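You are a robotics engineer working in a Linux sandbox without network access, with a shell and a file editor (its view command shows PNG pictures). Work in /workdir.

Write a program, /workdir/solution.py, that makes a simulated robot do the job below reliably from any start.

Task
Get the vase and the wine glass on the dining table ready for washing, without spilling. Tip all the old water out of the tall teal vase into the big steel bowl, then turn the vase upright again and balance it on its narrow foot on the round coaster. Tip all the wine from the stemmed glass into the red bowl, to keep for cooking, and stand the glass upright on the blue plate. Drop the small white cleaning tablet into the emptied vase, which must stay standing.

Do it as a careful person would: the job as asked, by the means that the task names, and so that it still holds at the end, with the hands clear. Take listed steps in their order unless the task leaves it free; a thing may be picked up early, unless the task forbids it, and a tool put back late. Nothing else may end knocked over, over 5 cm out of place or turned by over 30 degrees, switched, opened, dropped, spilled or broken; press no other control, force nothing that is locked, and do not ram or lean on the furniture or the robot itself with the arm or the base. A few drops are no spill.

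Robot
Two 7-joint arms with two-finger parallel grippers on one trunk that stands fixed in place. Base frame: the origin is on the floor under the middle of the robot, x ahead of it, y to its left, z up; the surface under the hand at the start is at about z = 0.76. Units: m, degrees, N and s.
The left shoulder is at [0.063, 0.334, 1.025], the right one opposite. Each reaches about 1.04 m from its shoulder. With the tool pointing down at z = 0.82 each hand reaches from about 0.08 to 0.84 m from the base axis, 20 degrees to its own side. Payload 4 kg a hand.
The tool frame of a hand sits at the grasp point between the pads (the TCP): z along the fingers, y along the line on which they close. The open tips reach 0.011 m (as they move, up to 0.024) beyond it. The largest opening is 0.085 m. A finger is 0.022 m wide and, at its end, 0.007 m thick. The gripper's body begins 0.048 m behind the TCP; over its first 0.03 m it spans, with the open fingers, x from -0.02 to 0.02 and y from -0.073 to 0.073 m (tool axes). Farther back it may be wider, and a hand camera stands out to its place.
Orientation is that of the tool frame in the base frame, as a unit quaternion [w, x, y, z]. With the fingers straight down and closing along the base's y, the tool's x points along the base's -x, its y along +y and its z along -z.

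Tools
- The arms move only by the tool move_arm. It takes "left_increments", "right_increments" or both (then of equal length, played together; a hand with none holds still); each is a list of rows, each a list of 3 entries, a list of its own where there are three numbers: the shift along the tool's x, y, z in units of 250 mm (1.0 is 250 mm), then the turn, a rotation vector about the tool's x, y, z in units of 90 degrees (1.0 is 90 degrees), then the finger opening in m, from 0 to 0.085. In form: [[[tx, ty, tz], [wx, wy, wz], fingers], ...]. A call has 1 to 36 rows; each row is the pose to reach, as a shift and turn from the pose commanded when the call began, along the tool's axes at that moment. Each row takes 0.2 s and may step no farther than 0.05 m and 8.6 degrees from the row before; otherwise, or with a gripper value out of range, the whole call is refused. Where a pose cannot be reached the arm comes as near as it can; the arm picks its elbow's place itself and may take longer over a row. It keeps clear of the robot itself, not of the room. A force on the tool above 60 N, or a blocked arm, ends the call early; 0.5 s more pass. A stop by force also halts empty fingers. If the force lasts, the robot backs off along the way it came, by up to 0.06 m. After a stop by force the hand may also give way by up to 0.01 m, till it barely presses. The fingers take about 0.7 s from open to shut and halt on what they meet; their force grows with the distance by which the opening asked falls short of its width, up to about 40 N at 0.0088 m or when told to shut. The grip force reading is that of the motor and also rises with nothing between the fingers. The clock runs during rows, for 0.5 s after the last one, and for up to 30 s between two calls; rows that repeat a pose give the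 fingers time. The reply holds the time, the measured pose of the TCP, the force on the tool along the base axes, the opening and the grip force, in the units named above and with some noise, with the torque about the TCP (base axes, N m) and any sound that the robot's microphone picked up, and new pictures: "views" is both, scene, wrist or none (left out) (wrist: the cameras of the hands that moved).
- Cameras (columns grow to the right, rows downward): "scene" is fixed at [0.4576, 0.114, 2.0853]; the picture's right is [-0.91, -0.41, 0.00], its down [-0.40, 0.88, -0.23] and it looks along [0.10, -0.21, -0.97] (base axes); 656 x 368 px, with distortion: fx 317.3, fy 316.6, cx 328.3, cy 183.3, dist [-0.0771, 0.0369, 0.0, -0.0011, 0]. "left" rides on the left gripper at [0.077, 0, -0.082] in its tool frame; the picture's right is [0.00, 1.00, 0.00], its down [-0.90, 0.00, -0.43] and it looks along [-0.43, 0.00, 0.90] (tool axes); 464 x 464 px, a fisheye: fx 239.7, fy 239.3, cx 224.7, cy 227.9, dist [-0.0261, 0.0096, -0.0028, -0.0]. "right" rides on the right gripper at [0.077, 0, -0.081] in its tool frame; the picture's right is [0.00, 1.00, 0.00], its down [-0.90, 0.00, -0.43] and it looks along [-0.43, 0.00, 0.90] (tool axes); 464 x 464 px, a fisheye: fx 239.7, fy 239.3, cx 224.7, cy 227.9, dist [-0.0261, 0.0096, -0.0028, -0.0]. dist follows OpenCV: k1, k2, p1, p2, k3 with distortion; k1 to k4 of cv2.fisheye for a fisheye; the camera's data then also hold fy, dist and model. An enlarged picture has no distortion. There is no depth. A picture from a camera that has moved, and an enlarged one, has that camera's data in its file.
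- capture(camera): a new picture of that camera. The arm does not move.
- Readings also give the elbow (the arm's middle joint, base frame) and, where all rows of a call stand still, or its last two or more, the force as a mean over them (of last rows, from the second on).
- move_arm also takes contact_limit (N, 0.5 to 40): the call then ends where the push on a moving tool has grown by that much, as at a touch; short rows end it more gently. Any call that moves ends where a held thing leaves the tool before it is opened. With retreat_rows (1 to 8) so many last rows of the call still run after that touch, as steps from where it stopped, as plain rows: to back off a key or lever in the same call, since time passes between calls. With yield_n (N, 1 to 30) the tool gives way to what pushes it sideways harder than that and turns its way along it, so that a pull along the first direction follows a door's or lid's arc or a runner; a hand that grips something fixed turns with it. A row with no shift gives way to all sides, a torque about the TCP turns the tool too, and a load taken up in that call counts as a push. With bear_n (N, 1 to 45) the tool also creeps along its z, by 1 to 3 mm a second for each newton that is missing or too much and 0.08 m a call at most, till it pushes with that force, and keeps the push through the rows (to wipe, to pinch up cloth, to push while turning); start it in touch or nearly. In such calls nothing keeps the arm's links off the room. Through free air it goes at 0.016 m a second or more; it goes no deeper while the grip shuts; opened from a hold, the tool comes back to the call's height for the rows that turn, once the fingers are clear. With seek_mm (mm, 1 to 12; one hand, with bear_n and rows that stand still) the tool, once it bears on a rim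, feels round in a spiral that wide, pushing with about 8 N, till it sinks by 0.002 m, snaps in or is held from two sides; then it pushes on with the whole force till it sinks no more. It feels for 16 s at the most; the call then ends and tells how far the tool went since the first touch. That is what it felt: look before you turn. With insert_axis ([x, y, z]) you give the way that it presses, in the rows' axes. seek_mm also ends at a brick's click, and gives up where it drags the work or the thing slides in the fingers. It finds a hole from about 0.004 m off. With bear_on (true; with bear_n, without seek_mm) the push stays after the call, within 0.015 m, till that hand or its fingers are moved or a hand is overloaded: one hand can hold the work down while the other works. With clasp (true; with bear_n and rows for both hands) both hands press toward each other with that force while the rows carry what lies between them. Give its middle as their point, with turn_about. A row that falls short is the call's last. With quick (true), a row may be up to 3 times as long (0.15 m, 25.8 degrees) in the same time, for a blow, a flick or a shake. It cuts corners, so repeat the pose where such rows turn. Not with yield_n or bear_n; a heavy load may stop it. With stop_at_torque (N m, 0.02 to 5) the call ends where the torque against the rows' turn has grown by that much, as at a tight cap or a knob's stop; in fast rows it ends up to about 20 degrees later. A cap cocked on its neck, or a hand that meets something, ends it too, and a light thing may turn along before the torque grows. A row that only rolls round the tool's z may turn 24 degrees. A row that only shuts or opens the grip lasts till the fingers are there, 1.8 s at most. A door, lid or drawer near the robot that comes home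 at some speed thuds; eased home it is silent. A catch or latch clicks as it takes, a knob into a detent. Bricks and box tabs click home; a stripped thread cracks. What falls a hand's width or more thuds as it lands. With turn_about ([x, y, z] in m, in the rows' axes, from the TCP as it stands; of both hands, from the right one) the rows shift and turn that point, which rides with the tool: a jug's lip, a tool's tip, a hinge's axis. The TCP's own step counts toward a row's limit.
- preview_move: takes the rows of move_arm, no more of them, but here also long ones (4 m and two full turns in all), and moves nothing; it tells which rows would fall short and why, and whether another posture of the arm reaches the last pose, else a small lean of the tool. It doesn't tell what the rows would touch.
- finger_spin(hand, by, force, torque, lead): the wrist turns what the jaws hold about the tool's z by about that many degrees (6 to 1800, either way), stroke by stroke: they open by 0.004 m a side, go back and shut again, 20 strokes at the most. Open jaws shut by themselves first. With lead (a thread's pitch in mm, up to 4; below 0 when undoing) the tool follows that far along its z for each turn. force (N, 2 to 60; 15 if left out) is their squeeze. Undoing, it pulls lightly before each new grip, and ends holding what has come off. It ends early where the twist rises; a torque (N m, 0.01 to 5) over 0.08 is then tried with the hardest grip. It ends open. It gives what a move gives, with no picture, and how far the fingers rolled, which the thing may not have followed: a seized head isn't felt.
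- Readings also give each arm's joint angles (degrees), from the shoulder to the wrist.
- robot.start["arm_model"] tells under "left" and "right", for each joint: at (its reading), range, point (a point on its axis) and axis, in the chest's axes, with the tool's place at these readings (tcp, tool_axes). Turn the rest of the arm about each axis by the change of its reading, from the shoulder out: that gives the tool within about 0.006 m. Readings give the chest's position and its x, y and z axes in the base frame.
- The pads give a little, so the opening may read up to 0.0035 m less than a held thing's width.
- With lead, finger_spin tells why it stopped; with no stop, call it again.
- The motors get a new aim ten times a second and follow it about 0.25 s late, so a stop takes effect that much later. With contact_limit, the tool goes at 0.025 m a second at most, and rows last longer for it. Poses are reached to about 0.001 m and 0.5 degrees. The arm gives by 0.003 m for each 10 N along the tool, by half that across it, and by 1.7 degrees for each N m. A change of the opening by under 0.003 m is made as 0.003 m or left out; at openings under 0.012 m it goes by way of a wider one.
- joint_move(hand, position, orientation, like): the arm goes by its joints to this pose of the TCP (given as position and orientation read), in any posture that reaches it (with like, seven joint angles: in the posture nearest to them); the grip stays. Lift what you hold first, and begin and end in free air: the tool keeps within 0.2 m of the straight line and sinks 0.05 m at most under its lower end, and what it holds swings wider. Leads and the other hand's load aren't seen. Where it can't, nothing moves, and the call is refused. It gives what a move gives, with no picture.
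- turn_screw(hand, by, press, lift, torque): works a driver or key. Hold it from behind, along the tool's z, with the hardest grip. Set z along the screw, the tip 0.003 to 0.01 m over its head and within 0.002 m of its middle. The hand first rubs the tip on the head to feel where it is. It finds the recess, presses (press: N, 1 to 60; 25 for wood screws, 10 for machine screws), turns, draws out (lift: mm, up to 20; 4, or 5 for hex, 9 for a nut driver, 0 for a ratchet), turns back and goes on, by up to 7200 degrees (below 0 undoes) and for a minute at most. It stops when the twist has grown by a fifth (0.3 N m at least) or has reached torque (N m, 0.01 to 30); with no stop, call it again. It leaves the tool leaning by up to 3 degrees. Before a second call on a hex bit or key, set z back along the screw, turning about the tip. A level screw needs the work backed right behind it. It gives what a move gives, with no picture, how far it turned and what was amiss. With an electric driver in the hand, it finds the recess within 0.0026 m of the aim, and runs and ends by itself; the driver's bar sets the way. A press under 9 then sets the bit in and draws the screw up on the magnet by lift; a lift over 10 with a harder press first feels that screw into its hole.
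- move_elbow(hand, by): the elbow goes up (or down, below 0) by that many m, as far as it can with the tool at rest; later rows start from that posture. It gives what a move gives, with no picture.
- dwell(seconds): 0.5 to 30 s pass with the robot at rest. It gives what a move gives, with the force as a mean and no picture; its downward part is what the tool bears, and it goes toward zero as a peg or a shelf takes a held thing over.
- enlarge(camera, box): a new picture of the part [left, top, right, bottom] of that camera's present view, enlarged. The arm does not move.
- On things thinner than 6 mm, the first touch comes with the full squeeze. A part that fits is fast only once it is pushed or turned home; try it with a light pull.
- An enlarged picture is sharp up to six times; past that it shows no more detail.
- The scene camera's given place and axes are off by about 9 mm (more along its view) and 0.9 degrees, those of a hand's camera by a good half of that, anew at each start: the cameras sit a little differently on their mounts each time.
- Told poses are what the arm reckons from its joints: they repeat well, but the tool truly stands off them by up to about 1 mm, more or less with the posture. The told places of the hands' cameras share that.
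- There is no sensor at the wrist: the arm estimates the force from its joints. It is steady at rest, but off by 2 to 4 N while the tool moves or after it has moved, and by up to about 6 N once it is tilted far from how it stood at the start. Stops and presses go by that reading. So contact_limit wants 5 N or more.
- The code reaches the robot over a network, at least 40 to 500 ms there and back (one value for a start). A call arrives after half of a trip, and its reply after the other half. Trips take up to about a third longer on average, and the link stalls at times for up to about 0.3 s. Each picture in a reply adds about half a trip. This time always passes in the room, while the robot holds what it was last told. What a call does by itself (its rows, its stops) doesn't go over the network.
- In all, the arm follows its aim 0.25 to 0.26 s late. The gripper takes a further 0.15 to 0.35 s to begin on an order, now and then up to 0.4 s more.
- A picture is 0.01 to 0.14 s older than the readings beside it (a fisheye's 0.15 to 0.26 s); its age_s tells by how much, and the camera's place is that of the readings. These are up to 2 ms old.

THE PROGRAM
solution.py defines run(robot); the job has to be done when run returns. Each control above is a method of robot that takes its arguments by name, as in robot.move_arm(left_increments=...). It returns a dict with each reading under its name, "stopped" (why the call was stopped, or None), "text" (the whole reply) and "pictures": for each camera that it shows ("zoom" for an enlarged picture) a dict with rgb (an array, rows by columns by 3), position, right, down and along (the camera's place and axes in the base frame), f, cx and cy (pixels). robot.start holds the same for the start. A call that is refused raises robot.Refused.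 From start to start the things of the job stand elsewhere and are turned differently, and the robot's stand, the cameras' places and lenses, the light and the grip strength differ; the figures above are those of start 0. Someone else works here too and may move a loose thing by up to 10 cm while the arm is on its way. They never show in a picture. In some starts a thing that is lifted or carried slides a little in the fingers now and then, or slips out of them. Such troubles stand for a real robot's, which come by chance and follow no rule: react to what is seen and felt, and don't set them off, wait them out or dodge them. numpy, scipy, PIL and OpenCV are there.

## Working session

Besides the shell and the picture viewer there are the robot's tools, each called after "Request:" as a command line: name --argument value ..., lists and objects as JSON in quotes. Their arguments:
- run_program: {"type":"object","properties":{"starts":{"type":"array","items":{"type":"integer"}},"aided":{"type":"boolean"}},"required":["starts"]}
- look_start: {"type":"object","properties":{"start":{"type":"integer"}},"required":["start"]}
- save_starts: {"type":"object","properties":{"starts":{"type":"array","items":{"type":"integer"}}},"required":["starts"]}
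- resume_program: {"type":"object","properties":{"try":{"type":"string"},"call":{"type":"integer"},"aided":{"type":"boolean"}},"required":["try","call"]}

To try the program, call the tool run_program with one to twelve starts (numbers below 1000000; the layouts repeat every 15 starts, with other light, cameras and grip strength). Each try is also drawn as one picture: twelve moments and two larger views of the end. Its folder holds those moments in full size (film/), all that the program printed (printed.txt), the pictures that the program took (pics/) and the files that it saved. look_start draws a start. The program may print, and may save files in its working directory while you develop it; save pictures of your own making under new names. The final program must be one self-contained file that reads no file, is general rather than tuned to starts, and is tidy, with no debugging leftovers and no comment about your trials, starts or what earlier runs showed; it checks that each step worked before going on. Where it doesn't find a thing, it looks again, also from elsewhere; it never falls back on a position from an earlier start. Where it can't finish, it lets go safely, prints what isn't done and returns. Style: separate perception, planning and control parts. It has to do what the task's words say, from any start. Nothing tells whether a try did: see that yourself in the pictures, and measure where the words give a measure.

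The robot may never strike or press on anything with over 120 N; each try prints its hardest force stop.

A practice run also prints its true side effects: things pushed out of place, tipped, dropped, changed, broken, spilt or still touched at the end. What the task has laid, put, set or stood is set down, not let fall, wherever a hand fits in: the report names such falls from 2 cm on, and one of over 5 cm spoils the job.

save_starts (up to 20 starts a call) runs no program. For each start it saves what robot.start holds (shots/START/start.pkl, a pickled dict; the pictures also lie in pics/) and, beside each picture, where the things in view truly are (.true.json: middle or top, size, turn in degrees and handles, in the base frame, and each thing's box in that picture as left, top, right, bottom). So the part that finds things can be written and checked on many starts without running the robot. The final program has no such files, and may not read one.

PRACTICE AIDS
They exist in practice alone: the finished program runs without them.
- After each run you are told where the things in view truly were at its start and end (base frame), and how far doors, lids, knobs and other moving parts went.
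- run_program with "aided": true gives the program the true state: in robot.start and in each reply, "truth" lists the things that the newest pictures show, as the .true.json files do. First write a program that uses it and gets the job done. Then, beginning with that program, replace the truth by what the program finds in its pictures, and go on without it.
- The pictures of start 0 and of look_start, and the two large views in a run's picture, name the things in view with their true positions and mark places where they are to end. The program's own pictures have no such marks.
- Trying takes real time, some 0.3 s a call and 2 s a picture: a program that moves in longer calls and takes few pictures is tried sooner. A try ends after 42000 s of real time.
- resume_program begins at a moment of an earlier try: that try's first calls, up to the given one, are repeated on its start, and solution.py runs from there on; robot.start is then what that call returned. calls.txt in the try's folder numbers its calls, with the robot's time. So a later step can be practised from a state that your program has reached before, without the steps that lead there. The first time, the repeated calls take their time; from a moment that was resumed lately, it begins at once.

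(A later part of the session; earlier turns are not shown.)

```bash
cd /workdir && ls -la . src dev runs && cat src/a_common.py
```

```text
.:
total 68
drwxr-xr-x  8 agent agent  4096 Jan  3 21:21 .
drwxr-xr-x 22 root  root   4096 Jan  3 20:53 ..
drwxr-xr-x  2 agent agent  4096 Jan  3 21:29 dev
drwxr-xr-x  2 agent agent  4096 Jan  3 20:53 pics
drwxr-xr-x 15 agent agent  4096 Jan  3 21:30 runs
drwxr-xr-x 22 agent agent  4096 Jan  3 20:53 shots
-rw-r--r--  1 agent agent 32436 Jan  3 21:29 solution.py
drwxr-xr-x  2 agent agent  4096 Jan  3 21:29 src
drwxr-xr-x  3 agent agent  4096 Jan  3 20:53 start0

dev:
total 48
drwxr-xr-x 2 agent agent 4096 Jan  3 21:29 .
drwxr-xr-x 8 agent agent 4096 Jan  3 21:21 ..
-rw-r--r-- 1 agent agent 2449 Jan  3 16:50 base.py
-rw-r--r-- 1 agent agent 1501 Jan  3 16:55 cam.py
-rw-r--r-- 1 agent agent 1599 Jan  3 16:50 e1.py
-rw-r--r-- 1 agent agent 2807 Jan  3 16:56 e2.py
-rw-r--r-- 1 agent agent 1866 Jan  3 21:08 e3.py
-rw-r--r-- 1 agent agent 1875 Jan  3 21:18 e4.py
-rw-r--r-- 1 agent agent 2743 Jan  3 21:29 e5.py
-rw-r--r-- 1 agent agent 1630 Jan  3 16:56 kin.py
-rw-r--r-- 1 agent agent  523 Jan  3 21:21 lay.py
-rw-r--r-- 1 agent agent  672 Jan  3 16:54 mont.py

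runs:
total 60
drwxr-xr-x 15 agent agent 4096 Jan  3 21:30 .
drwxr-xr-x  8 agent agent 4096 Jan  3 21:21 ..
drwxr-xr-x  2 agent agent 4096 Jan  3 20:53 002_start10
drwxr-xr-x  2 agent agent 4096 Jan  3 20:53 003_start10
drwxr-xr-x  4 agent agent 4096 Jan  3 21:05 004_start10
drwxr-xr-x  4 agent agent 4096 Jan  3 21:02 004_start25
drwxr-xr-x  4 agent agent 4096 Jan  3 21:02 004_start40
drwxr-xr-x  4 agent agent 4096 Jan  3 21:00 004_start55
drwxr-xr-x  4 agent agent 4096 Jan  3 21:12 005_start25
drwxr-xr-x  4 agent agent 4096 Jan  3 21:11 005_start40
drwxr-xr-x  4 agent agent 4096 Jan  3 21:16 005_start55
drwxr-xr-x  4 agent agent 4096 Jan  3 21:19 006_start1
drwxr-xr-x  4 agent agent 4096 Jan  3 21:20 006_start2
drwxr-xr-x  4 agent agent 4096 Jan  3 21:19 006_start3
drwxr-xr-x  4 agent agent 4096 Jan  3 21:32 007_start25

src:
total 44
drwxr-xr-x 2 agent agent  4096 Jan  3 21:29 .
drwxr-xr-x 8 agent agent  4096 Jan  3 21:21 ..
-rw-r--r-- 1 agent agent  3883 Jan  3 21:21 a_common.py
-rw-r--r-- 1 agent agent  5970 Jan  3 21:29 c_kin.py
-rw-r--r-- 1 agent agent 15064 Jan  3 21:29 d_plan.py
-rw-r--r-- 1 agent agent  4776 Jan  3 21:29 e_rig.py
"""Empties a vase and a wine glass into their bowls, stands them on a coaster and a plate, and
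drops a cleaning tablet into the vase.

The file has four parts: shared geometry, perception, planning and control; run() is at the end.
Poses are 4 x 4 matrices in the base frame. Lengths are in metres and angles in degrees.
"""
import itertools
from dataclasses import dataclass, field

import cv2
import numpy as np
from scipy import ndimage, optimize
from scipy.spatial.transform import Rotation

# ======================================================================================
# Shared geometry
# ======================================================================================

TABLE_Z = 0.76
HANDS = ("left", "right")
OPEN = 0.085
WRIST_BACK = 0.31


@dataclass(frozen=True)
class Shape:
    """A round thing: its outline as (height, radius) pairs from the foot to the rim."""
    name: str
    outline: tuple

    @property
    def height(self):
        return self.outline[-1][0]

    @property
    def rim(self):
        return self.outline[-1][1]

    @property
    def widest(self):
        return max(radius for _, radius in self.outline)

    def radius(self, height):
        return np.interp(height, *zip(*self.outline))


VASE = Shape("vase", ((0, 0.042), (0.12, 0.055), (0.17, 0.06), (0.2, 0.057), (0.265, 0.039),
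                      (0.275, 0.038), (0.29, 0.04)))
GLASS = Shape("wine glass", ((0, 0.033), (0.008, 0.005), (0.075, 0.005), (0.09, 0.024),
                             (0.12, 0.038), (0.19, 0.031)))
STEEL_BOWL = Shape("steel bowl", ((0, 0.055), (0.05, 0.105), (0.125, 0.129)))
RED_BOWL = Shape("red bowl", ((0, 0.05), (0.04, 0.088), (0.091, 0.104)))
PLATE = Shape("blue plate", ((0, 0.06), (0.025, 0.1)))
COASTER = Shape("coaster", ((0, 0.048), (0.007, 0.048)))
TABLET = Shape("tablet", ((0, 0.022), (0.016, 0.022)))
TABLET_SIZE = (0.036, 0.026)


def other(hand):
    return HANDS[1 - HANDS.index(hand)]


def outward(hand):
    """The sign of y on that hand's side of the robot."""
    return 1 if hand == "left" else -1


def shift(x=0.0, y=0.0, z=0.0):
    """A translation; arrays give a batch of them."""
    offset = np.stack(np.broadcast_arrays(x, y, z), -1)
    pose = np.tile(np.eye(4), offset.shape[:-1] + (1, 1))
    pose[..., :3, 3] = offset
    return pose


def turn(axis, angle):
    """A rotation about "x", "y" or "z"; an array of angles gives a batch of them."""
    angle = np.radians(angle)
    i, j = {"x": (1, 2), "y": (2, 0), "z": (0, 1)}[axis]
    pose = np.tile(np.eye(4), np.shape(angle) + (1, 1))
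    pose[..., i, i] = pose[..., j, j] = np.cos(angle)
    pose[..., j, i] = np.sin(angle)
    pose[..., i, j] = -np.sin(angle)
    return pose


def heading(x, y, z, yaw, pitch=0.0):
    """The tool with its camera on top, pointing along yaw and dipped by pitch below level."""
    return shift(x, y, z) @ turn("z", yaw) @ turn("y", 90 + np.asarray(pitch)) @ turn("z", 180)


def transform(pose, points):
    """Points (n, 3) given in the frame of each pose, in the base frame."""
    return np.asarray(points) @ np.swapaxes(pose[..., :3, :3], -1, -2) + pose[..., None, :3, 3]


def rotation_between(a, b):
    """The rotation vector (degrees, in a's axes) that turns pose a into pose b."""
    return Rotation.from_matrix(a[:3, :3].T @ b[:3, :3]).as_rotvec(degrees=True)


def pose_gap(a, b):
    return np.linalg.norm(a[:3, 3] - b[:3, 3]), np.linalg.norm(rotation_between(a, b))


def blend(a, b, share):
    pose = a + (b - a) * share
    step = Rotation.from_rotvec(rotation_between(a, b) * share, degrees=True)
    pose[:3, :3] = a[:3, :3] @ step.as_matrix()
    return pose


def grid(*choices):
    """Every combination of the choices, as one array for each of them."""
    return [values.ravel() for values in np.meshgrid(*choices, indexing="ij")]


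class Failed(Exception):
    """A step did not work."""
```

```bash
cd /workdir && cat src/c_kin.py src/e_rig.py
```

```text
# ======================================================================================
# Planning
# ======================================================================================

# Spheres (x, y, z, radius) in the tool frame that cover the wrist, the gripper and its camera.
HAND_SPHERES = np.array([
    (0, 0, -0.31, 0.052), (0, 0, -0.26, 0.045), (0, 0, -0.21, 0.043), (0, 0, -0.16, 0.043),
    (0, 0, -0.115, 0.043), (-0.035, 0, -0.098, 0.027), (0.08, 0, -0.095, 0.022),
    (0.06, 0.028, -0.148, 0.028), (0.06, -0.028, -0.148, 0.028), (0, 0, -0.072, 0.027),
    (0, 0.048, -0.068, 0.027), (0, -0.048, -0.068, 0.027)])
NO_FINGERS = np.zeros((0, 4))
SHUT_FINGERS = np.array([(0, 0, 0.01, 0.016), (0, 0, -0.025, 0.027)])
OPEN_FINGERS = np.array([(0, side * y, z, radius) for side in (1, -1)
                         for y, z, radius in ((0.048, -0.002, 0.016), (0.056, -0.035, 0.021))])
# Degrees that the last joint gains at its limit because the elbow then swings along.
ELBOW_RELIEF = np.array([0, 0, 0, 0, 0, 0, 7])


class Kinematics:
    """One arm, whose joints turn about z, y, z, y, z, y, z when it stands straight up."""

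    def __init__(self, start, hand):
        model = start["arm_model"][hand]
        frame = shift(*start["chest position"])
        frame[:3, :3] = np.transpose(start["chest axes"])
        points, self.signs = [], []
        for reading, point, axis in zip(model["at"], model["point"], model["axis"]):
            points.append(transform(frame, [point])[0])
            self.signs.append(np.sign(sum(frame[:3, :3] @ axis)))
            undo = np.eye(4)
            undo[:3, :3] = Rotation.from_rotvec(-reading * np.array(axis), degrees=True).as_matrix()
            frame = frame @ shift(*point) @ undo @ shift(*-np.array(point))
        tool = shift(*model["tcp"])
        tool[:3, :3] = Rotation.from_matrix(np.transpose(model["tool_axes"])).as_matrix()
        self.tool = shift(*-points[-1]) @ frame @ tool
        self.links = np.diff(points, axis=0, prepend=np.zeros((1, 3)))
        self.shoulder = np.append(points[0][:2], points[1][2])
        self.upper_arm, self.forearm = points[3][2] - points[1][2], points[5][2] - points[3][2]
        self.low, self.high = np.transpose(model["range"])

    def forward(self, joints):
        """The tool's pose, and each joint's place and axis, for joint angles (..., 7)."""
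        frame, points, axes = np.eye(4), [], []
        for i, name in enumerate("zyzyzyz"):
            frame = frame @ shift(*self.links[i]) @ turn(name, self.signs[i] * joints[..., i])
            points.append(frame[..., :3, 3])
            axes.append(self.signs[i] * frame[..., :3, "xyz".index(name)])
        return frame @ self.tool, np.stack(points, -2), np.stack(axes, -2)

    def posture(self, poses, bend):
        """Rough joint angles with the elbow on top and the wrist bent up (-1) or down (1)."""
        wrist = poses[..., :3, 3] - WRIST_BACK * poses[..., :3, 2] - self.shoulder
        a, b, span = self.upper_arm, self.forearm, np.linalg.norm(wrist, axis=-1)
        elbow = np.arccos(np.clip((span ** 2 - a * a - b * b) / (2 * a * b), -1, 1))
        lean = np.arccos(wrist[..., 2] / span) - np.arctan2(b * np.sin(elbow), a + b * np.cos(elbow))
        swing = np.arctan2(wrist[..., 1], wrist[..., 0])
        forearm = turn("y", -np.degrees(lean + elbow)) @ turn("z", -np.degrees(swing))
        rest = (forearm @ poses)[..., :3, :3] @ self.tool[:3, :3].T
        angles = (swing, lean, np.zeros_like(lean), elbow,
                  np.arctan2(bend * rest[..., 1, 2], bend * rest[..., 0, 2]),
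                  bend * np.arccos(np.clip(rest[..., 2, 2], -1, 1)),
                  np.arctan2(bend * rest[..., 2, 1], -bend * rest[..., 2, 0]))
        return np.degrees(np.stack(angles, -1)) * self.signs

    def follow(self, joints, paths, rounds=4):
        """The joint angles along paths (n, steps, 4, 4), each joint moving as little as it can."""
        joints = np.broadcast_to(joints, (len(paths), 7))
        track = []
        for goal in np.swapaxes(paths, 0, 1):
            for _ in range(rounds):
                pose, points, axes = self.forward(joints)
                twist = np.cross(pose[:, :3, :3], goal[:, :3, :3], axis=1).sum(-1) / 2
                error = np.hstack([goal[:, :3, 3] - pose[:, :3, 3], twist])[..., None]
                effect = np.concatenate([np.cross(axes, pose[:, None, :3, 3] - points), axes], -1)
                normal = np.swapaxes(effect, 1, 2) @ effect + 1e-4 * np.eye(6)
                step = np.degrees(effect @ np.linalg.solve(normal, error))[..., 0]
                joints = joints + step / np.maximum(1, abs(step).max(1, keepdims=True) / 15)
            track.append(joints)
        return np.stack(track, 1)

    def margin(self, joints):
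        """Degrees to the nearest joint limit, to a stretched elbow or to a straight wrist."""
        to_limit = (np.minimum(joints - self.low, self.high - joints) + ELBOW_RELIEF).min(-1)
        return np.minimum(to_limit, np.minimum(joints[..., 3] - 20, abs(joints[..., 5]) - 5))

    def spheres(self, joints, fingers):
        """Spheres that cover the arm from the middle of the upper arm to the fingertips."""
        pose, points, _ = self.forward(joints)
        shoulder, elbow, wrist = (points[..., i, None, :] for i in (1, 3, 5))
        centres = np.concatenate([
            shoulder + (elbow - shoulder) * np.linspace(0.4, 1, 5)[:, None],
            elbow + (wrist - elbow) * np.linspace(0.2, 0.8, 4)[:, None]], -2)
        links = np.concatenate([centres, np.full(centres.shape[:-1] + (1,), 0.055)], -1)
        return np.concatenate([links, hand_spheres(pose, fingers)], -2)


def place_spheres(poses, spheres):
    centres = transform(poses, spheres[:, :3])
    return np.concatenate([centres, np.broadcast_to(spheres[:, 3:], centres.shape[:-1] + (1,))], -1)


def hand_spheres(poses, fingers):
    return place_spheres(poses, np.vstack([HAND_SPHERES, fingers]))


# ======================================================================================
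# Control
# ======================================================================================

# Speeds as (metres, degrees) per row.
FREE = (0.035, 7.0)
CARRY = (0.02, 4.0)
CAREFUL = (0.008, 2.0)
FEEL = (0.002, 1.0)
MAX_ROWS = 36


class Lost(Failed):
    """The held thing has left the fingers."""


class Rig:
    """The robot's calls in terms of poses, and its latest readings."""

    def __init__(self, robot):
        self.robot = robot
        self.readings = robot.start
        self.fingers = {hand: OPEN for hand in HANDS}

    def read(self, hand, name):
        return np.array(self.readings[f"{hand}_{name}"])

    def joints(self, hand):
        return self.read(hand, "joint angles")

    def pose(self, hand):
        pose = shift(*self.read(hand, "position"))
        pose[:3, :3] = Rotation.from_quat(np.roll(self.read(hand, "orientation"), -1)).as_matrix()
        return pose

    def call(self, name, **arguments):
        """Makes a call that moves or waits, and returns why it was stopped, if it was."""
        try:
            self.readings = getattr(self.robot, name)(**arguments)
        except self.robot.Refused as refusal:
            raise Failed(f"{name} was refused: {refusal}") from refusal
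        stopped = self.readings["stopped"]
        if stopped and "left the tool" in stopped:
            raise Lost(stopped)
        return stopped

    def wait(self, seconds):
        self.call("dwell", seconds=seconds)

    def send(self, steps, **options):
        """Plays rows; steps holds each hand's poses relative to its present aim."""
        for hand, poses in steps.items():
            options[f"{hand}_increments"] = [
                [(pose[:3, 3] / 0.25).tolist(), (rotation_between(np.eye(4), pose) / 90).tolist(),
                 self.fingers[hand]] for pose in poses]
        return self.call("move_arm", **options)

    def follow(self, paths, speed):
        """Moves one hand, or both in step, along paths that begin where the hands are."""
        gaps = [[pose_gap(a, b) for a, b in zip(path, path[1:])] for path in paths.values()]
        clock = np.append(0, np.cumsum((np.array(gaps) / speed).max((0, 2)) + 1e-6))

        def pose_at(path, moment):
            index = min(np.interp(moment, clock, np.arange(len(clock))), len(clock) - 1 - 1e-9)
            return blend(path[int(index)], path[int(index) + 1], index % 1)

        marks = np.linspace(0, clock[-1], 2 + int(clock[-1] / (MAX_ROWS - 4)))
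        for begin, end in zip(marks, marks[1:]):
            count = np.arange(1, np.ceil(end - begin) + 4)
            paces = np.minimum(np.minimum(count, count[::-1]), 4)
            moments = begin + (end - begin) * np.cumsum(paces) / paces.sum()
            stopped = self.send({hand: np.linalg.inv(pose_at(path, begin)) @ [pose_at(path, m) for m in moments]
                                 for hand, path in paths.items()})
            if stopped:
                raise Failed(stopped)
            for hand, path in paths.items():
                distance, angle = pose_gap(self.pose(hand), pose_at(path, end))
                if distance > 0.015 or angle > 5:
                    raise Failed(f"the {hand} hand fell short by {distance:.3f} m and {angle:.0f} degrees")

    def move(self, hand, goal, speed):
        self.follow({hand: straight(self.pose(hand), goal)}, speed)

    def lower_to_touch(self, hand, depth):
        """Lowers the hand slowly until it pushes on something; tells whether it did."""
        pose = self.pose(hand)
        depths = np.minimum(np.arange(1, np.ceil(depth / FEEL[0]) + 1) * FEEL[0], depth)
        return bool(self.send({hand: np.linalg.inv(pose) @ shift(z=-depths) @ pose}, contact_limit=6))

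    def grip(self, hand, opening):
        """Sets the fingers, waits until they rest, and returns their opening."""
        self.fingers[hand] = opening
        self.send({hand: [np.eye(4)] * 3})
        return float(self.read(hand, "opening"))

    def swing(self, hand, arm, joints, splits=2):
        """Goes to a posture by the joints, in halves if the robot finds the swing too wide."""
        pose = arm.forward(joints)[0]
        orientation = np.roll(Rotation.from_matrix(pose[:3, :3]).as_quat(), 1)
        try:
            stopped = self.call("joint_move", hand=hand, position=pose[:3, 3].tolist(),
                                orientation=orientation.tolist(), like=joints.tolist())
        except Failed:
            if not splits:
                raise
            self.swing(hand, arm, (self.joints(hand) + joints) / 2, splits - 1)
            self.swing(hand, arm, joints, splits - 1)
        else:
            if stopped:
                raise Failed(stopped)
```

```bash
cd /workdir && cat src/d_plan.py dev/e5.py; cat runs/007_start25/printed.txt runs/007_start25/calls.txt
```

```text
# Upright cylinders (x, y, radius, top): the table, the robot's mast, and the borders of the
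# working area, beyond which chairs and other things stand.
SURROUNDINGS = [(0.7, 0, 5.0, TABLE_Z), (-0.08, 0, 0.05, 2.0),
                (5.96, 0, 5.0, 1.05), (0.8, 1.64, 1.0, 1.0), (0.8, -1.82, 1.0, 1.0)]
STANDOFF = 0.085
BACK_OFF = 0.065
TRAVEL_Z = TABLE_Z + 0.42
CEILING_Z = 1.64
SUPPORT_HEIGHT = 0.06
FINGER_HALF_WIDTH = 0.011
TIP_REACH = 0.023


@dataclass(frozen=True)
class Chore:
    """How a vessel is held and emptied, and where it ends."""
    vessel: Shape
    bowl: Shape
    stand: Shape
    stand_floor: float
    grip_height: float
    grip_depth: float
    pitches: tuple
    full_tilt: float
    two_handed: bool


WATER = Chore(VASE, STEEL_BOWL, COASTER, stand_floor=0.007, grip_height=0.274, grip_depth=0.002,
              pitches=(0,), full_tilt=120, two_handed=True)
WINE = Chore(GLASS, RED_BOWL, PLATE, stand_floor=0.006, grip_height=0.121, grip_depth=0.0,
             pitches=(0, 14), full_tilt=125, two_handed=False)


@dataclass
class Hold:
    """A hand on a vessel. The vessel's frame sits under its foot, with x up along its axis."""
    hand: str
    chore: Chore
    pitch: float

    @property
    def tool(self):
        """The tool's pose in the vessel's frame."""
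        return shift(self.chore.grip_height, 0, self.chore.grip_depth) @ turn("y", -self.pitch)

    @property
    def load(self):
        """Spheres in the tool frame that cover the vessel."""
        return place_spheres(np.linalg.inv(self.tool), vessel_spheres(self.chore.vessel))


@dataclass
class Pour:
    """A vessel's poses at a series of tilts, and the hands' poses in the vessel's frame."""
    tilts: np.ndarray
    vessel: np.ndarray
    tools: dict
    merit: float

    def paths(self, first, last):
        """The hands' paths from one tilt to another."""
        i, j = (np.argmin(abs(self.tilts - tilt)) for tilt in (first, last))
        steps = np.arange(i, j + 1) if i <= j else np.arange(i, j - 1, -1)
        return {hand: self.vessel[steps] @ tool for hand, tool in self.tools.items()}


def vessel_spheres(shape):
    """Rings of points on a vessel's wall, in its own frame."""
    height, angle = grid(np.linspace(0, shape.height, 6), np.radians(np.arange(0, 360, 45)))
    radius = shape.radius(height)
    return np.column_stack([height, radius * np.cos(angle), radius * np.sin(angle),
                            np.full(len(height), 0.004)])


def offsets(spheres, cylinders):
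    """How far each sphere's centre is outside each cylinder's wall, and above its top."""
    beside = np.linalg.norm(spheres[..., None, :2] - cylinders[:, :2], axis=-1) - cylinders[:, 2]
    return beside, spheres[..., None, 2] - cylinders[:, 3]


def clearance(spheres, cylinders):
    beside, above = offsets(spheres, cylinders)
    distance = np.where((beside > 0) & (above > 0), np.hypot(beside, above), np.maximum(beside, above))
    return (distance - spheres[..., None, 3]).min((-1, -2))


def rise_needed(spheres, cylinders, gap):
    """How far the spheres must be raised together to pass over the cylinders by that gap."""
    beside, above = offsets(spheres, cylinders)
    room = (spheres[..., None, 3] + gap) ** 2 - np.maximum(beside, 0) ** 2
    return np.where(room > 0, np.sqrt(abs(room)) - above, -np.inf).max((-1, -2))


def separation(a, b):
    distance = np.linalg.norm(a[..., :, None, :3] - b[..., None, :, :3], axis=-1)
    return (distance - a[..., :, None, 3] - b[..., None, :, 3]).min((-1, -2))


def merit(joint_margin, free_space, arms_apart=1.0):
    """Above 0 where a motion is possible; about 1 where it is comfortable in every respect."""
    terms = np.broadcast_arrays((joint_margin - 3) / 17, free_space / 0.04, (arms_apart - 0.01) / 0.05)
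    return np.tanh(np.min(terms, 0) * 1.5) + 0.05 * np.tanh(np.array(terms) / 2).mean(0) - 0.05


def straight(start, goal):
    distance, angle = pose_gap(start, goal)
    steps = 2 + int(max(distance / 0.03, angle / 10))
    return np.array([blend(start, goal, share) for share in np.linspace(0, 1, steps)])


def at_height(pose, z):
    return shift(0, 0, z - pose[..., 2, 3]) @ pose


def rest_pose(hand):
    """Where a hand waits: out of the other's way, with a clear view of the table."""
    return heading(0.42, 0.45 * outward(hand) - 0.04, TABLE_Z + 0.53, -25 * outward(hand), 52)


class Planner:
    """Chooses poses and paths from the places of the things and the arms' joint angles."""

    def __init__(self, start, places, joints):
        self.arms = {hand: Kinematics(start, hand) for hand in HANDS}
        self.places = places
        self.joints = joints

    def obstacles(self, without=None):
        things = [(*place, shape.widest, TABLE_Z + shape.height + 0.004)
                  for shape, place in self.places.items() if shape is not without]
        pedestals = [(*arm.shoulder[:2], 0.05, arm.shoulder[2]) for arm in self.arms.values()]
        return np.array(things + pedestals + SURROUNDINGS)

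    def rate(self, hand, track, cylinders, fingers=OPEN_FINGERS, idle=None):
        """The merit of each of a batch of joint tracks, beside the idle arm at these angles."""
        arm = self.arms[hand]
        spheres = arm.spheres(track, fingers)
        apart = 1.0
        if idle is not None:
            apart = separation(spheres, self.arms[other(hand)].spheres(idle, OPEN_FINGERS)).min(-1)
        return merit(arm.margin(track).min(-1), clearance(spheres, cylinders).min(-1), apart)

    def rate_poses(self, hand, poses, without, bend=-1, fingers=OPEN_FINGERS):
        return self.rate(hand, self.arms[hand].posture(poses, bend), self.obstacles(without), fingers)

    def above(self, hand, pose, bend):
        """Joint angles, well within their limits, that put the hand high over a pose."""
        arm = self.arms[hand]
        raised = at_height(pose, max(pose[2, 3], TRAVEL_Z))
        joints = arm.posture(raised, bend)
        if arm.margin(joints) > 5:
            joints = arm.follow(joints, raised[None, None])[0, 0]
        joints[3] = max(joints[3], 25)
        joints[5] = bend * max(abs(joints[5]), 15)
        return np.clip(joints, arm.low + 5, arm.high - 5)

    def joint_route(self, hand, goal):
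        """Postures to pass through to the goal, clear of the things and of the other arm."""
        arm, start = self.arms[hand], self.joints(hand)
        swing, lean, elbow = grid((0, -20, 20), (0, -10, -20, -30, 10), (0, 15, 30, -15))
        detours = np.zeros((len(lean), 7))
        detours[:, [0, 1, 3]] = np.column_stack([swing, lean, elbow])
        shares = np.linspace(0, 1, 21)[1:-1, None]
        tracks = start + (goal - start) * shares + detours[:, None] * (1 - abs(2 * shares - 1))
        spheres = arm.spheres(tracks, OPEN_FINGERS)
        idle = self.arms[other(hand)].spheres(self.joints(other(hand)), OPEN_FINGERS)
        room = np.min([clearance(spheres, self.obstacles()), separation(spheres, idle),
                       CEILING_Z + 0.05 - (spheres[..., 2] + spheres[..., 3]).max(-1)], (0, 2))
        middles = (start + goal) / 2 + detours
        room[(middles[:, 3] > arm.high[3] - 5) | (middles[:, 3] < 20)] = -1
        best = np.argmax(np.minimum(room, 0.05) - 1e-4 * abs(detours).sum(1))
        return [middles[best], goal] if detours[best].any() else [goal]

    def transit(self, hand, start, goal, hold=None, without=None):
        """Up, round the shoulder as low as the things allow, and down; a load stays upright."""
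        shoulder = shift(*self.arms[hand].shoulder)
        wrists = [np.linalg.inv(shoulder) @ pose @ shift(z=-WRIST_BACK) for pose in (start, goal)]
        swings = [np.degrees(np.arctan2(wrist[1, 3], wrist[0, 3])) for wrist in wrists]
        local = [turn("z", -swing) @ wrist for swing, wrist in zip(swings, wrists)]
        arc = np.array([shoulder @ turn("z", np.interp(share, (0, 1), swings)) @ blend(*local, share)
                        for share in np.linspace(0, 1, 25)]) @ shift(z=WRIST_BACK)
        arc = at_height(arc, max(start[2, 3], goal[2, 3]))
        spheres = hand_spheres(arc, np.vstack([OPEN_FINGERS, hold.load]) if hold else OPEN_FINGERS)
        cylinders = self.obstacles(hold.chore.vessel if hold else without)
        arc = shift(z=max(0, rise_needed(spheres, cylinders, 0.025).max())) @ arc
        return np.concatenate([straight(start, arc[0]), arc, straight(arc[-1], goal)])

    def side_poses(self, hold, place, floor, stand_back):
        """Tool poses on the vessel standing at a place, best first, with their merits."""
        poses = heading(*place, TABLE_Z + floor, np.arange(-140, 141, 5)) @ hold.tool
        back = poses @ shift(z=-stand_back)
        stages = np.stack([poses, back, shift(z=0.12) @ poses, shift(z=0.06) @ back], 1)
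        merits = self.rate_poses(hold.hand, stages, hold.chore.vessel)
        order = np.argsort(-merits)
        return poses[order], merits[order]

    def grasp(self, hold, floor=0.0):
        poses, merits = self.side_poses(hold, self.places[hold.chore.vessel], floor, STANDOFF)
        return poses[0], merits[0]

    def choose_hold(self, chore, emptied):
        """The hand and the slant of the grip that suit all the steps which are still to come."""
        def worth(hold):
            place = self.places[chore.stand]
            merits = [self.grasp(hold)[1], self.side_poses(hold, place, chore.stand_floor, BACK_OFF)[1][0]]
            if not emptied:
                merits.append(self.pour(hold).merit)
            return min(merits) + 0.1 * sum(merits)
        return max((Hold(hand, chore, pitch) for hand in HANDS for pitch in chore.pitches), key=worth)

    def set_down(self, hold, start, place, floor, hover):
        """The pose in which to let go of the vessel, and the path to a little above it."""
        options = []
        for pose in self.side_poses(hold, place, floor, BACK_OFF)[0][:8]:
            path = self.transit(hold.hand, start, shift(z=hover) @ pose, hold)
            whole = np.concatenate([path, [pose, pose @ shift(z=-BACK_OFF)]])
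            track = self.arms[hold.hand].follow(self.joints(hold.hand), whole[None], rounds=2)
            worth = min(self.rate(hold.hand, track[:, -2:], self.obstacles(hold.chore.vessel))[0],
                        merit(self.arms[hold.hand].margin(track).min() + 8, 1.0))
            options.append((worth, pose, path))
        return max(options, key=lambda option: option[0])[1:]

    def pour_poses(self, hold, tilts, yaw, side, short, skew):
        """The vessel tipping sideways over the bowl, as low as it can, and the hands on it.

        One hand turns the vessel about its lip. A heavy vessel turns about the other hand's shut
        fingers instead, which lie across under its body and bear most of its weight.
        """
        chore, vessel = hold.chore, hold.chore.vessel
        tools = {hold.hand: hold.tool @ shift(np.zeros_like(side))}
        pivot_height, pivot_out = vessel.height, vessel.rim
        if chore.two_handed:
            pivot_height, pivot_out = SUPPORT_HEIGHT, vessel.radius(SUPPORT_HEIGHT) + FINGER_HALF_WIDTH
            tools[other(hold.hand)] = (shift(pivot_height, side * pivot_out) @ turn("y", 180 - skew)
                                       @ turn("z", -90 * side) @ shift(z=-0.002))
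        pivot = (heading(*self.places[chore.bowl], 0, yaw)
                 @ shift(y=-side * (vessel.height - pivot_height + short)))
        poses = (pivot[:, None] @ turn("z", side[:, None] * tilts)
                 @ shift(-pivot_height, -side * pivot_out)[:, None])
        spheres = [place_spheres(poses, vessel_spheres(vessel))]
        for hand, tool in tools.items():
            fingers = OPEN_FINGERS if hand == hold.hand else SHUT_FINGERS
            spheres.append(hand_spheres(poses @ tool[:, None], fingers))
        heights = rise_needed(np.concatenate(spheres, -2), self.obstacles(vessel), 0.022)
        return poses, heights, tools

    def pour(self, hold):
        """The way of pouring that is lowest over the bowl and easiest on the arms."""
        chore = hold.chore
        short = np.array([0.2, 0.35]) * chore.bowl.rim
        options = grid(np.arange(-120, 121, 10), (1, -1), short, (-12, 0, 12) if chore.two_handed else (0,))
        tilts = np.linspace(0, chore.full_tilt, 7)
        poses, heights, tools = self.pour_poses(hold, tilts, *options)
        poses = shift(z=heights) @ poses
        margins, bodies = [], []
        for hand, tool in tools.items():
            arm, paths = self.arms[hand], poses @ tool[:, None]
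            track = arm.follow(arm.posture(paths[:, 0], -1), paths)
            margins.append(arm.margin(track).min(1))
            bodies.append(arm.spheres(track, SHUT_FINGERS))
        apart = separation(*bodies).min(1) if chore.two_handed else 1.0
        fall = transform(poses[:, -3:], [(chore.vessel.height, 0, 0)])[..., 0, 2].mean(1) - TABLE_Z
        merits = merit(np.min(margins, 0), 1.0, apart)
        merits = np.where(merits > 0, merits * np.exp(-3 * (fall - chore.bowl.height - 0.08) - options[2]), merits)
        best = np.argmax(merits)
        tilts = np.linspace(0, chore.full_tilt, 61)
        poses, heights, tools = self.pour_poses(hold, tilts, *(values[[best]] for values in options))
        heights = ndimage.gaussian_filter1d(ndimage.maximum_filter1d(heights[0], 5), 2.5, mode="nearest")
        return Pour(tilts, shift(z=heights) @ poses[0], {hand: tool[0] for hand, tool in tools.items()},
                    merits[best])

    def tablet_grasp(self, tablet_yaw):
        """The hand, its pose on the tablet, and the tablet's width between the pads."""
        quarter, pitch = grid(np.arange(4), (90, 80, 70, 60, 50))
        tips = TABLE_Z + 0.003 + FINGER_HALF_WIDTH * np.cos(np.radians(pitch))
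        poses = heading(*self.places[TABLET], tips, tablet_yaw + 90 * quarter, pitch) @ shift(z=-TIP_REACH)
        stages = np.stack([poses, poses @ shift(z=-0.05), shift(z=0.1) @ poses], 1)
        options = []
        for hand in HANDS:
            merits = self.rate_poses(hand, stages, TABLET, 1, NO_FINGERS)
            merits *= np.where(merits > 0, 1 - (90 - pitch) / 200 - 0.08 * (quarter % 2), 1)
            best = np.argmax(merits)
            options.append((min(merits[best], self.tablet_drop(hand)[1]),
                            hand, poses[best], TABLET_SIZE[1 - quarter[best] % 2]))
        return max(options, key=lambda option: option[0])

    def tablet_drop(self, hand):
        """The pose with the fingertips just over the vase's mouth, and its merit."""
        yaw, pitch = grid(np.arange(-90, 91, 15), (90, 75, 60, 45, 30))
        mouth = TABLE_Z + WATER.stand_floor + VASE.height
        tips = mouth + 0.01 + 0.015 * np.cos(np.radians(pitch))
        poses = heading(*self.places[VASE], tips, yaw, pitch) @ shift(z=0.004 - TIP_REACH)
        merits = self.rate_poses(hand, np.stack([poses, shift(z=0.06) @ poses], 1), None, 1, NO_FINGERS)
        best = np.argmax(merits - (90 - pitch) / 300 - abs(yaw) / 2000)
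        return poses[best], merits[best]

import os
NAMES={'tall vase':VASE,'steel mixing bowl':STEEL_BOWL,'coaster':COASTER,'wine glass':GLASS,'popcorn bowl':RED_BOWL,'waffle plate':PLATE,'dishwasher tablet':TABLET}
def run(robot):
    np.set_printoptions(precision=3,suppress=True,linewidth=200)
    rig=Rig(robot); TT=lambda: {NAMES[t['name']]:t for t in rig.readings['truth'] if t['name'] in NAMES}
    places={k:np.array(t['centre'][:2]) for k,t in TT().items()}
    P=Planner(robot.start,places,rig.joints)
    def travel(h,pose,bend):
        if rig.pose(h)[2,3]<TRAVEL_Z-.02: rig.move(h,P.arms[h].forward(P.above(h,rig.pose(h),np.sign(rig.joints(h)[5])))[0],FREE)
        for q in P.joint_route(h,P.above(h,pose,bend)): rig.swing(h,P.arms[h],q); print('swing',rig.readings['time'],q.round(),rig.joints(h))
        rig.move(h,pose,FREE)
    hold=P.choose_hold(WATER,False); h=hold.hand; o=other(h)
    def sh(tag,shape=VASE):
        t=TT().get(shape); T=rig.pose(h); R=T[:3,:3]
        print(tag,rig.readings['time'],t and ('tilt',t['tilt'],np.round(R.T@(np.array(t['centre'])-T[:3,3])*1000).tolist()),'op',rig.read(h,'opening'),'Fz',rig.read(h,'force')[2],'Tq',(R.T@rig.read(h,'wrist_torque')).round(2),'helpF',rig.read(o,'force'),'J',rig.joints(h)[[2,6]])
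    travel(o,rest_pose(o),1)
    g,m=P.grasp(hold); print(h,m)
    travel(h,g@shift(z=-STANDOFF),-1); rig.move(h,g,CAREFUL); print(rig.grip(h,0.0)); sh('grip')
    rig.move(h,shift(z=.015)@g,CAREFUL); sh('lift')
    po=P.pour(hold)
    rig.follow({h:P.transit(h,rig.pose(h),po.paths(0,0)[h][0],hold)},CARRY); rig.move(h,po.paths(0,0)[h][0],CAREFUL); sh('there')
    places[VASE]=po.vessel[0][:2,3]
    s=po.paths(0,0)[o][0]
    travel(o,s@shift(-.03,0,-.09),-1); rig.move(o,s@shift(-.012),CARRY); rig.wait(.5); sh('near')
    for gap in (.008,.005,.003,.001,-.001,-.003,-.001):
        rig.move(o,s@shift(-gap),CAREFUL); rig.wait(.5); sh(f'gap{gap}')
    robot.capture(camera=o); robot.capture(camera=h)
    for a,b in ((0,20),(20,40),(40,60),(60,76),(76,90),(90,104),(104,116)):
        rig.follow(po.paths(a,b),CARRY if b<80 else CAREFUL); sh(b)
        if b==90: robot.capture(camera=o); robot.capture(camera=h)
    rig.wait(3); sh('wait'); robot.capture(camera=h)
    rig.follow(po.paths(116,60),CARRY); sh('60')
    rig.follow(po.paths(60,0),CARRY); sh('0')
    rig.move(o,s@shift(-.02),CAREFUL); sh('free'); rig.move(o,s@shift(-.03,0,-.09),CARRY); travel(o,rest_pose(o),1)
    pose,path=P.set_down(hold,rig.pose(h),places[COASTER],.007,.02)
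    rig.follow({h:path},CARRY); rig.move(h,path[-1],CAREFUL); sh('hover')
    print(rig.lower_to_touch(h,.03),rig.readings['stopped'],rig.pose(h)[:3,3]-pose[:3,3]); sh('down')
    rig.grip(h,OPEN); sh('open'); rig.move(h,rig.pose(h)@shift(z=-BACK_OFF),CAREFUL); sh('out')
swing 5.4 [-41.  -7.   0.  80. -34.  89.  61.] [-36.8  -7.6   3.   80.5 -33.3  88.9  59.9]
right 0.9851262606556268
swing 17.9 [ 27.  37.   0.  88.  59. -54. -44.] [ 24.7  36.8  -2.9  88.3  59.4 -52.3 -43.5]
0.0779
grip 26.1 ('tilt', 0, [-130.0, -0.0, -1.0]) op 0.0779 Fz 1.2 Tq [-0.5  -0.87  0.2 ] helpF [ 0.8 -2.   0.7] J [ -3.  -30.1]
lift 27.8 ('tilt', 0, [-129.0, -1.0, -1.0]) op 0.0779 Fz -9.3 Tq [-0.65 -0.78  0.41] helpF [ 0.7 -1.8  0.6] J [ -3.3 -31.3]
there 34.9 ('tilt', 1, [-130.0, -1.0, 1.0]) op 0.0779 Fz -9.6 Tq [-0.43 -0.56  0.49] helpF [ 0.2 -1.9 -0.2] J [  2.  -28.1]
Traceback (most recent call last):
  File "solution.py", line 562, in call
    self.readings = getattr(self.robot, name)(**arguments)
                    ~~~~~~~~~~~~~~~~~~~~~~~~~^^^^^^^^^^^^^
Refused: it found no way there; nothing moved

The above exception was the direct cause of the following exception:

Traceback (most recent call last):
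  File "solution.py", line 624, in swing
    stopped = self.call("joint_move", hand=hand, position=pose[:3, 3].tolist(),
  File "solution.py", line 564, in call
    raise Failed(f"{name} was refused: {refusal}") from refusal
<run_path>.Failed: joint_move was refused: it found no way there; nothing moved

During handling of the above exception, another exception occurred:

Traceback (most recent call last):
  File "solution.py", line 562, in call
    self.readings = getattr(self.robot, name)(**arguments)
                    ~~~~~~~~~~~~~~~~~~~~~~~~~^^^^^^^^^^^^^
Refused: it found no way there; nothing moved

The above exception was the direct cause of the following exception:

Traceback (most recent call last):
  File "solution.py", line 624, in swing
    stopped = self.call("joint_move", hand=hand, position=pose[:3, 3].tolist(),
  File "solution.py", line 564, in call
    raise Failed(f"{name} was refused: {refusal}") from refusal
<run_path>.Failed: joint_move was refused: it found no way there; nothing moved

During handling of the above exception, another exception occurred:

Traceback (most recent call last):
  File "solution.py", line 562, in call
    self.readings = getattr(self.robot, name)(**arguments)
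                    ~~~~~~~~~~~~~~~~~~~~~~~~~^^^^^^^^^^^^^
Refused: it found no way there; nothing moved

The above exception was the direct cause of the following exception:

Traceback (most recent call last):
  File "solution.py", line 658, in run
    travel(o,s@shift(-.03,0,-.09),-1); rig.move(o,s@shift(-.012),CARRY); rig.wait(.5); sh('near')
    ~~~~~~^^^^^^^^^^^^^^^^^^^^^^^^^^^
  File "solution.py", line 644, in travel
    for q in P.joint_route(h,P.above(h,pose,bend)): rig.swing(h,P.arms[h],q); print('swing',rig.readings['time'],q.round(),rig.joints(h))
                                                    ~~~~~~~~~^^^^^^^^^^^^^^^
  File "solution.py", line 630, in swing
    self.swing(hand, arm, joints, splits - 1)
    ~~~~~~~~~~^^^^^^^^^^^^^^^^^^^^^^^^^^^^^^^
  File "solution.py", line 629, in swing
    self.swing(hand, arm, (self.joints(hand) + joints) / 2, splits - 1)
    ~~~~~~~~~~^^^^^^^^^^^^^^^^^^^^^^^^^^^^^^^^^^^^^^^^^^^^^^^^^^^^^^^^^
  File "solution.py", line 624, in swing
    stopped = self.call("joint_move", hand=hand, position=pose[:3, 3].tolist(),
  File "solution.py", line 564, in call
    raise Failed(f"{name} was refused: {refusal}") from refusal
<run_path>.Failed: joint_move was refused: it found no way there; nothing moved
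1 5.4 s joint_move
2 7.0 s move_arm
3 17.9 s joint_move
4 20.2 s move_arm
5 23.9 s move_arm
6 26.1 s move_arm
7 27.8 s move_arm
8 33.4 s move_arm
9 34.9 s move_arm
10 41.2 s joint_move
```

Request:
save_starts --starts '[25,40]'

```text
shots/25: start.pkl, pics/000_scene.true.json, pics/000_right.true.json, pics/000_left.true.json
shots/40: start.pkl, pics/000_scene.true.json, pics/000_right.true.json, pics/000_left.true.json
```

```bash
cd /workdir && cat dev/lay.py dev/cam.py; cat /tmp/t.py; ls runs/007_start25 runs/007_start25/*/
```

```text
import json, pickle, numpy as np
NAMES={'tall vase':'VASE','steel mixing bowl':'STEEL_BOWL','coaster':'COASTER','wine glass':'GLASS','popcorn bowl':'RED_BOWL','waffle plate':'PLATE','dishwasher tablet':'TABLET'}
def layout(s,G):
    th={}
    for c in ['scene','left','right']:
        for t in json.load(open(f'/workdir/shots/{s}/pics/000_{c}.true.json'))['things']:
            if t['name'] in NAMES: th[G[NAMES[t['name']]]]=np.array(t['centre'][:2])
    return th,pickle.load(open(f'/workdir/shots/{s}/start.pkl','rb'))
import numpy as np, cv2
def project(pic, P):
    P=np.asarray(P,float); d=P-pic['position']
    x,y,z=d@pic['right'],d@pic['down'],d@pic['along']
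    fy=pic.get('fy',pic['f']); k=pic.get('dist')
    if pic.get('model')=='fisheye':
        r=np.hypot(x,y)+1e-12; t=np.arctan2(r,z); t2=t*t
        s=t*(1+t2*(k[0]+t2*(k[1]+t2*(k[2]+t2*k[3]))))/r
        u,v=x*s,y*s
    else:
        u,v=x/z,y/z
        if k is not None:
            r2=u*u+v*v; s=1+r2*(k[0]+r2*(k[1]+r2*k[4]))
            u,v=u*s+2*k[2]*u*v+k[3]*(r2+2*u*u), v*s+k[2]*(r2+2*v*v)+2*k[3]*u*v
    return np.stack([pic['f']*u+pic['cx'],fy*v+pic['cy']],-1)
def rays(pic, uv):
    uv=np.asarray(uv,float)
    u=(uv[...,0]-pic['cx'])/pic['f']; v=(uv[...,1]-pic['cy'])/pic.get('fy',pic['f']); k=pic.get('dist')
    if pic.get('model')=='fisheye':
        rd=np.hypot(u,v)+1e-12; t=rd.copy()
        for _ in range(8):
            t2=t*t; t=rd/(1+t2*(k[0]+t2*(k[1]+t2*(k[2]+t2*k[3]))))
        x,y,z=u/rd*np.sin(t),v/rd*np.sin(t),np.cos(t)
    else:
        x,y,z=u,v,np.ones_like(u)
        if k is not None:
            for _ in range(10):
                r2=x*x+y*y; s=1+r2*(k[0]+r2*(k[1]+r2*k[4]))
                x,y=(u-2*k[2]*x*y-k[3]*(r2+2*x*x))/s,(v-k[2]*(r2+2*y*y)-2*k[3]*x*y)/s
    d=x[...,None]*pic['right']+y[...,None]*pic['down']+z[...,None]*pic['along']
    return d/np.linalg.norm(d,axis=-1,keepdims=True)
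def warp(pic,P):
    m=project(pic,P).astype(np.float32)
    return cv2.remap(pic['rgb'],m[...,0],m[...,1],cv2.INTER_CUBIC)
import sys,time; sys.path.insert(0,'/workdir/dev')
for f in ('a_common','c_kin','d_plan'): exec(open(f'/workdir/src/{f}.py').read())
from lay import layout
import json
np.set_printoptions(precision=2,suppress=True,linewidth=170)
yw=lambda T: round(np.degrees(np.arctan2(T[1,2]+T[1,0],T[0,2]+T[0,0])))
for s in range(15):
    th,st=layout(s,globals()); t0=time.time()
    P=Planner(st,th,None); out=f'{s:2d} '
    for ch in (WATER,WINE):
        h=P.choose_hold(ch,False); g,m=P.grasp(h); po=P.pour(h); pl,ms=P.side_poses(h,th[ch.stand],.007,BACK_OFF)
        lip=(po.vessel@shift(ch.vessel.height))[:,2,3]-ch.vessel.rim
        out+=f'{h.hand[0]} p{h.pitch:2d} g{yw(g):4d} {m:.2f} pour{yw(po.vessel[0]):4d} {po.merit:.2f} {lip[[0,40,45,52]]} put{yw(pl[0]):4d} {ms[0]:.2f} | '
        th[ch.vessel]=th[ch.stand]
    ty=[t for t in json.load(open(f'/workdir/shots/{s}/pics/000_scene.true.json'))['things'] if 'tablet' in t['name']][0]['yaw']
    m,h,T,w=P.tablet_grasp(ty)
    print(out,f'{h[0]} {m:.2f} yaw {yw(T)} pitch {np.degrees(np.arcsin(-T[2,2])):.0f} w {w} {time.time()-t0:.1f}s')
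runs/007_start25:
calls.txt
film
film.png
pics
printed.txt
solution.py

runs/007_start25/film/:
00_0s.png
01_5s.png
02_5s.png
03_18s.png
04_18s.png
05_24s.png
06_24s.png
07_33s.png
08_33s.png
09_41s.png
10_41s.png
11_42s.png

runs/007_start25/pics/:
000_left.json
000_left.png
000_right.json
000_right.png
000_scene.json
000_scene.png
```

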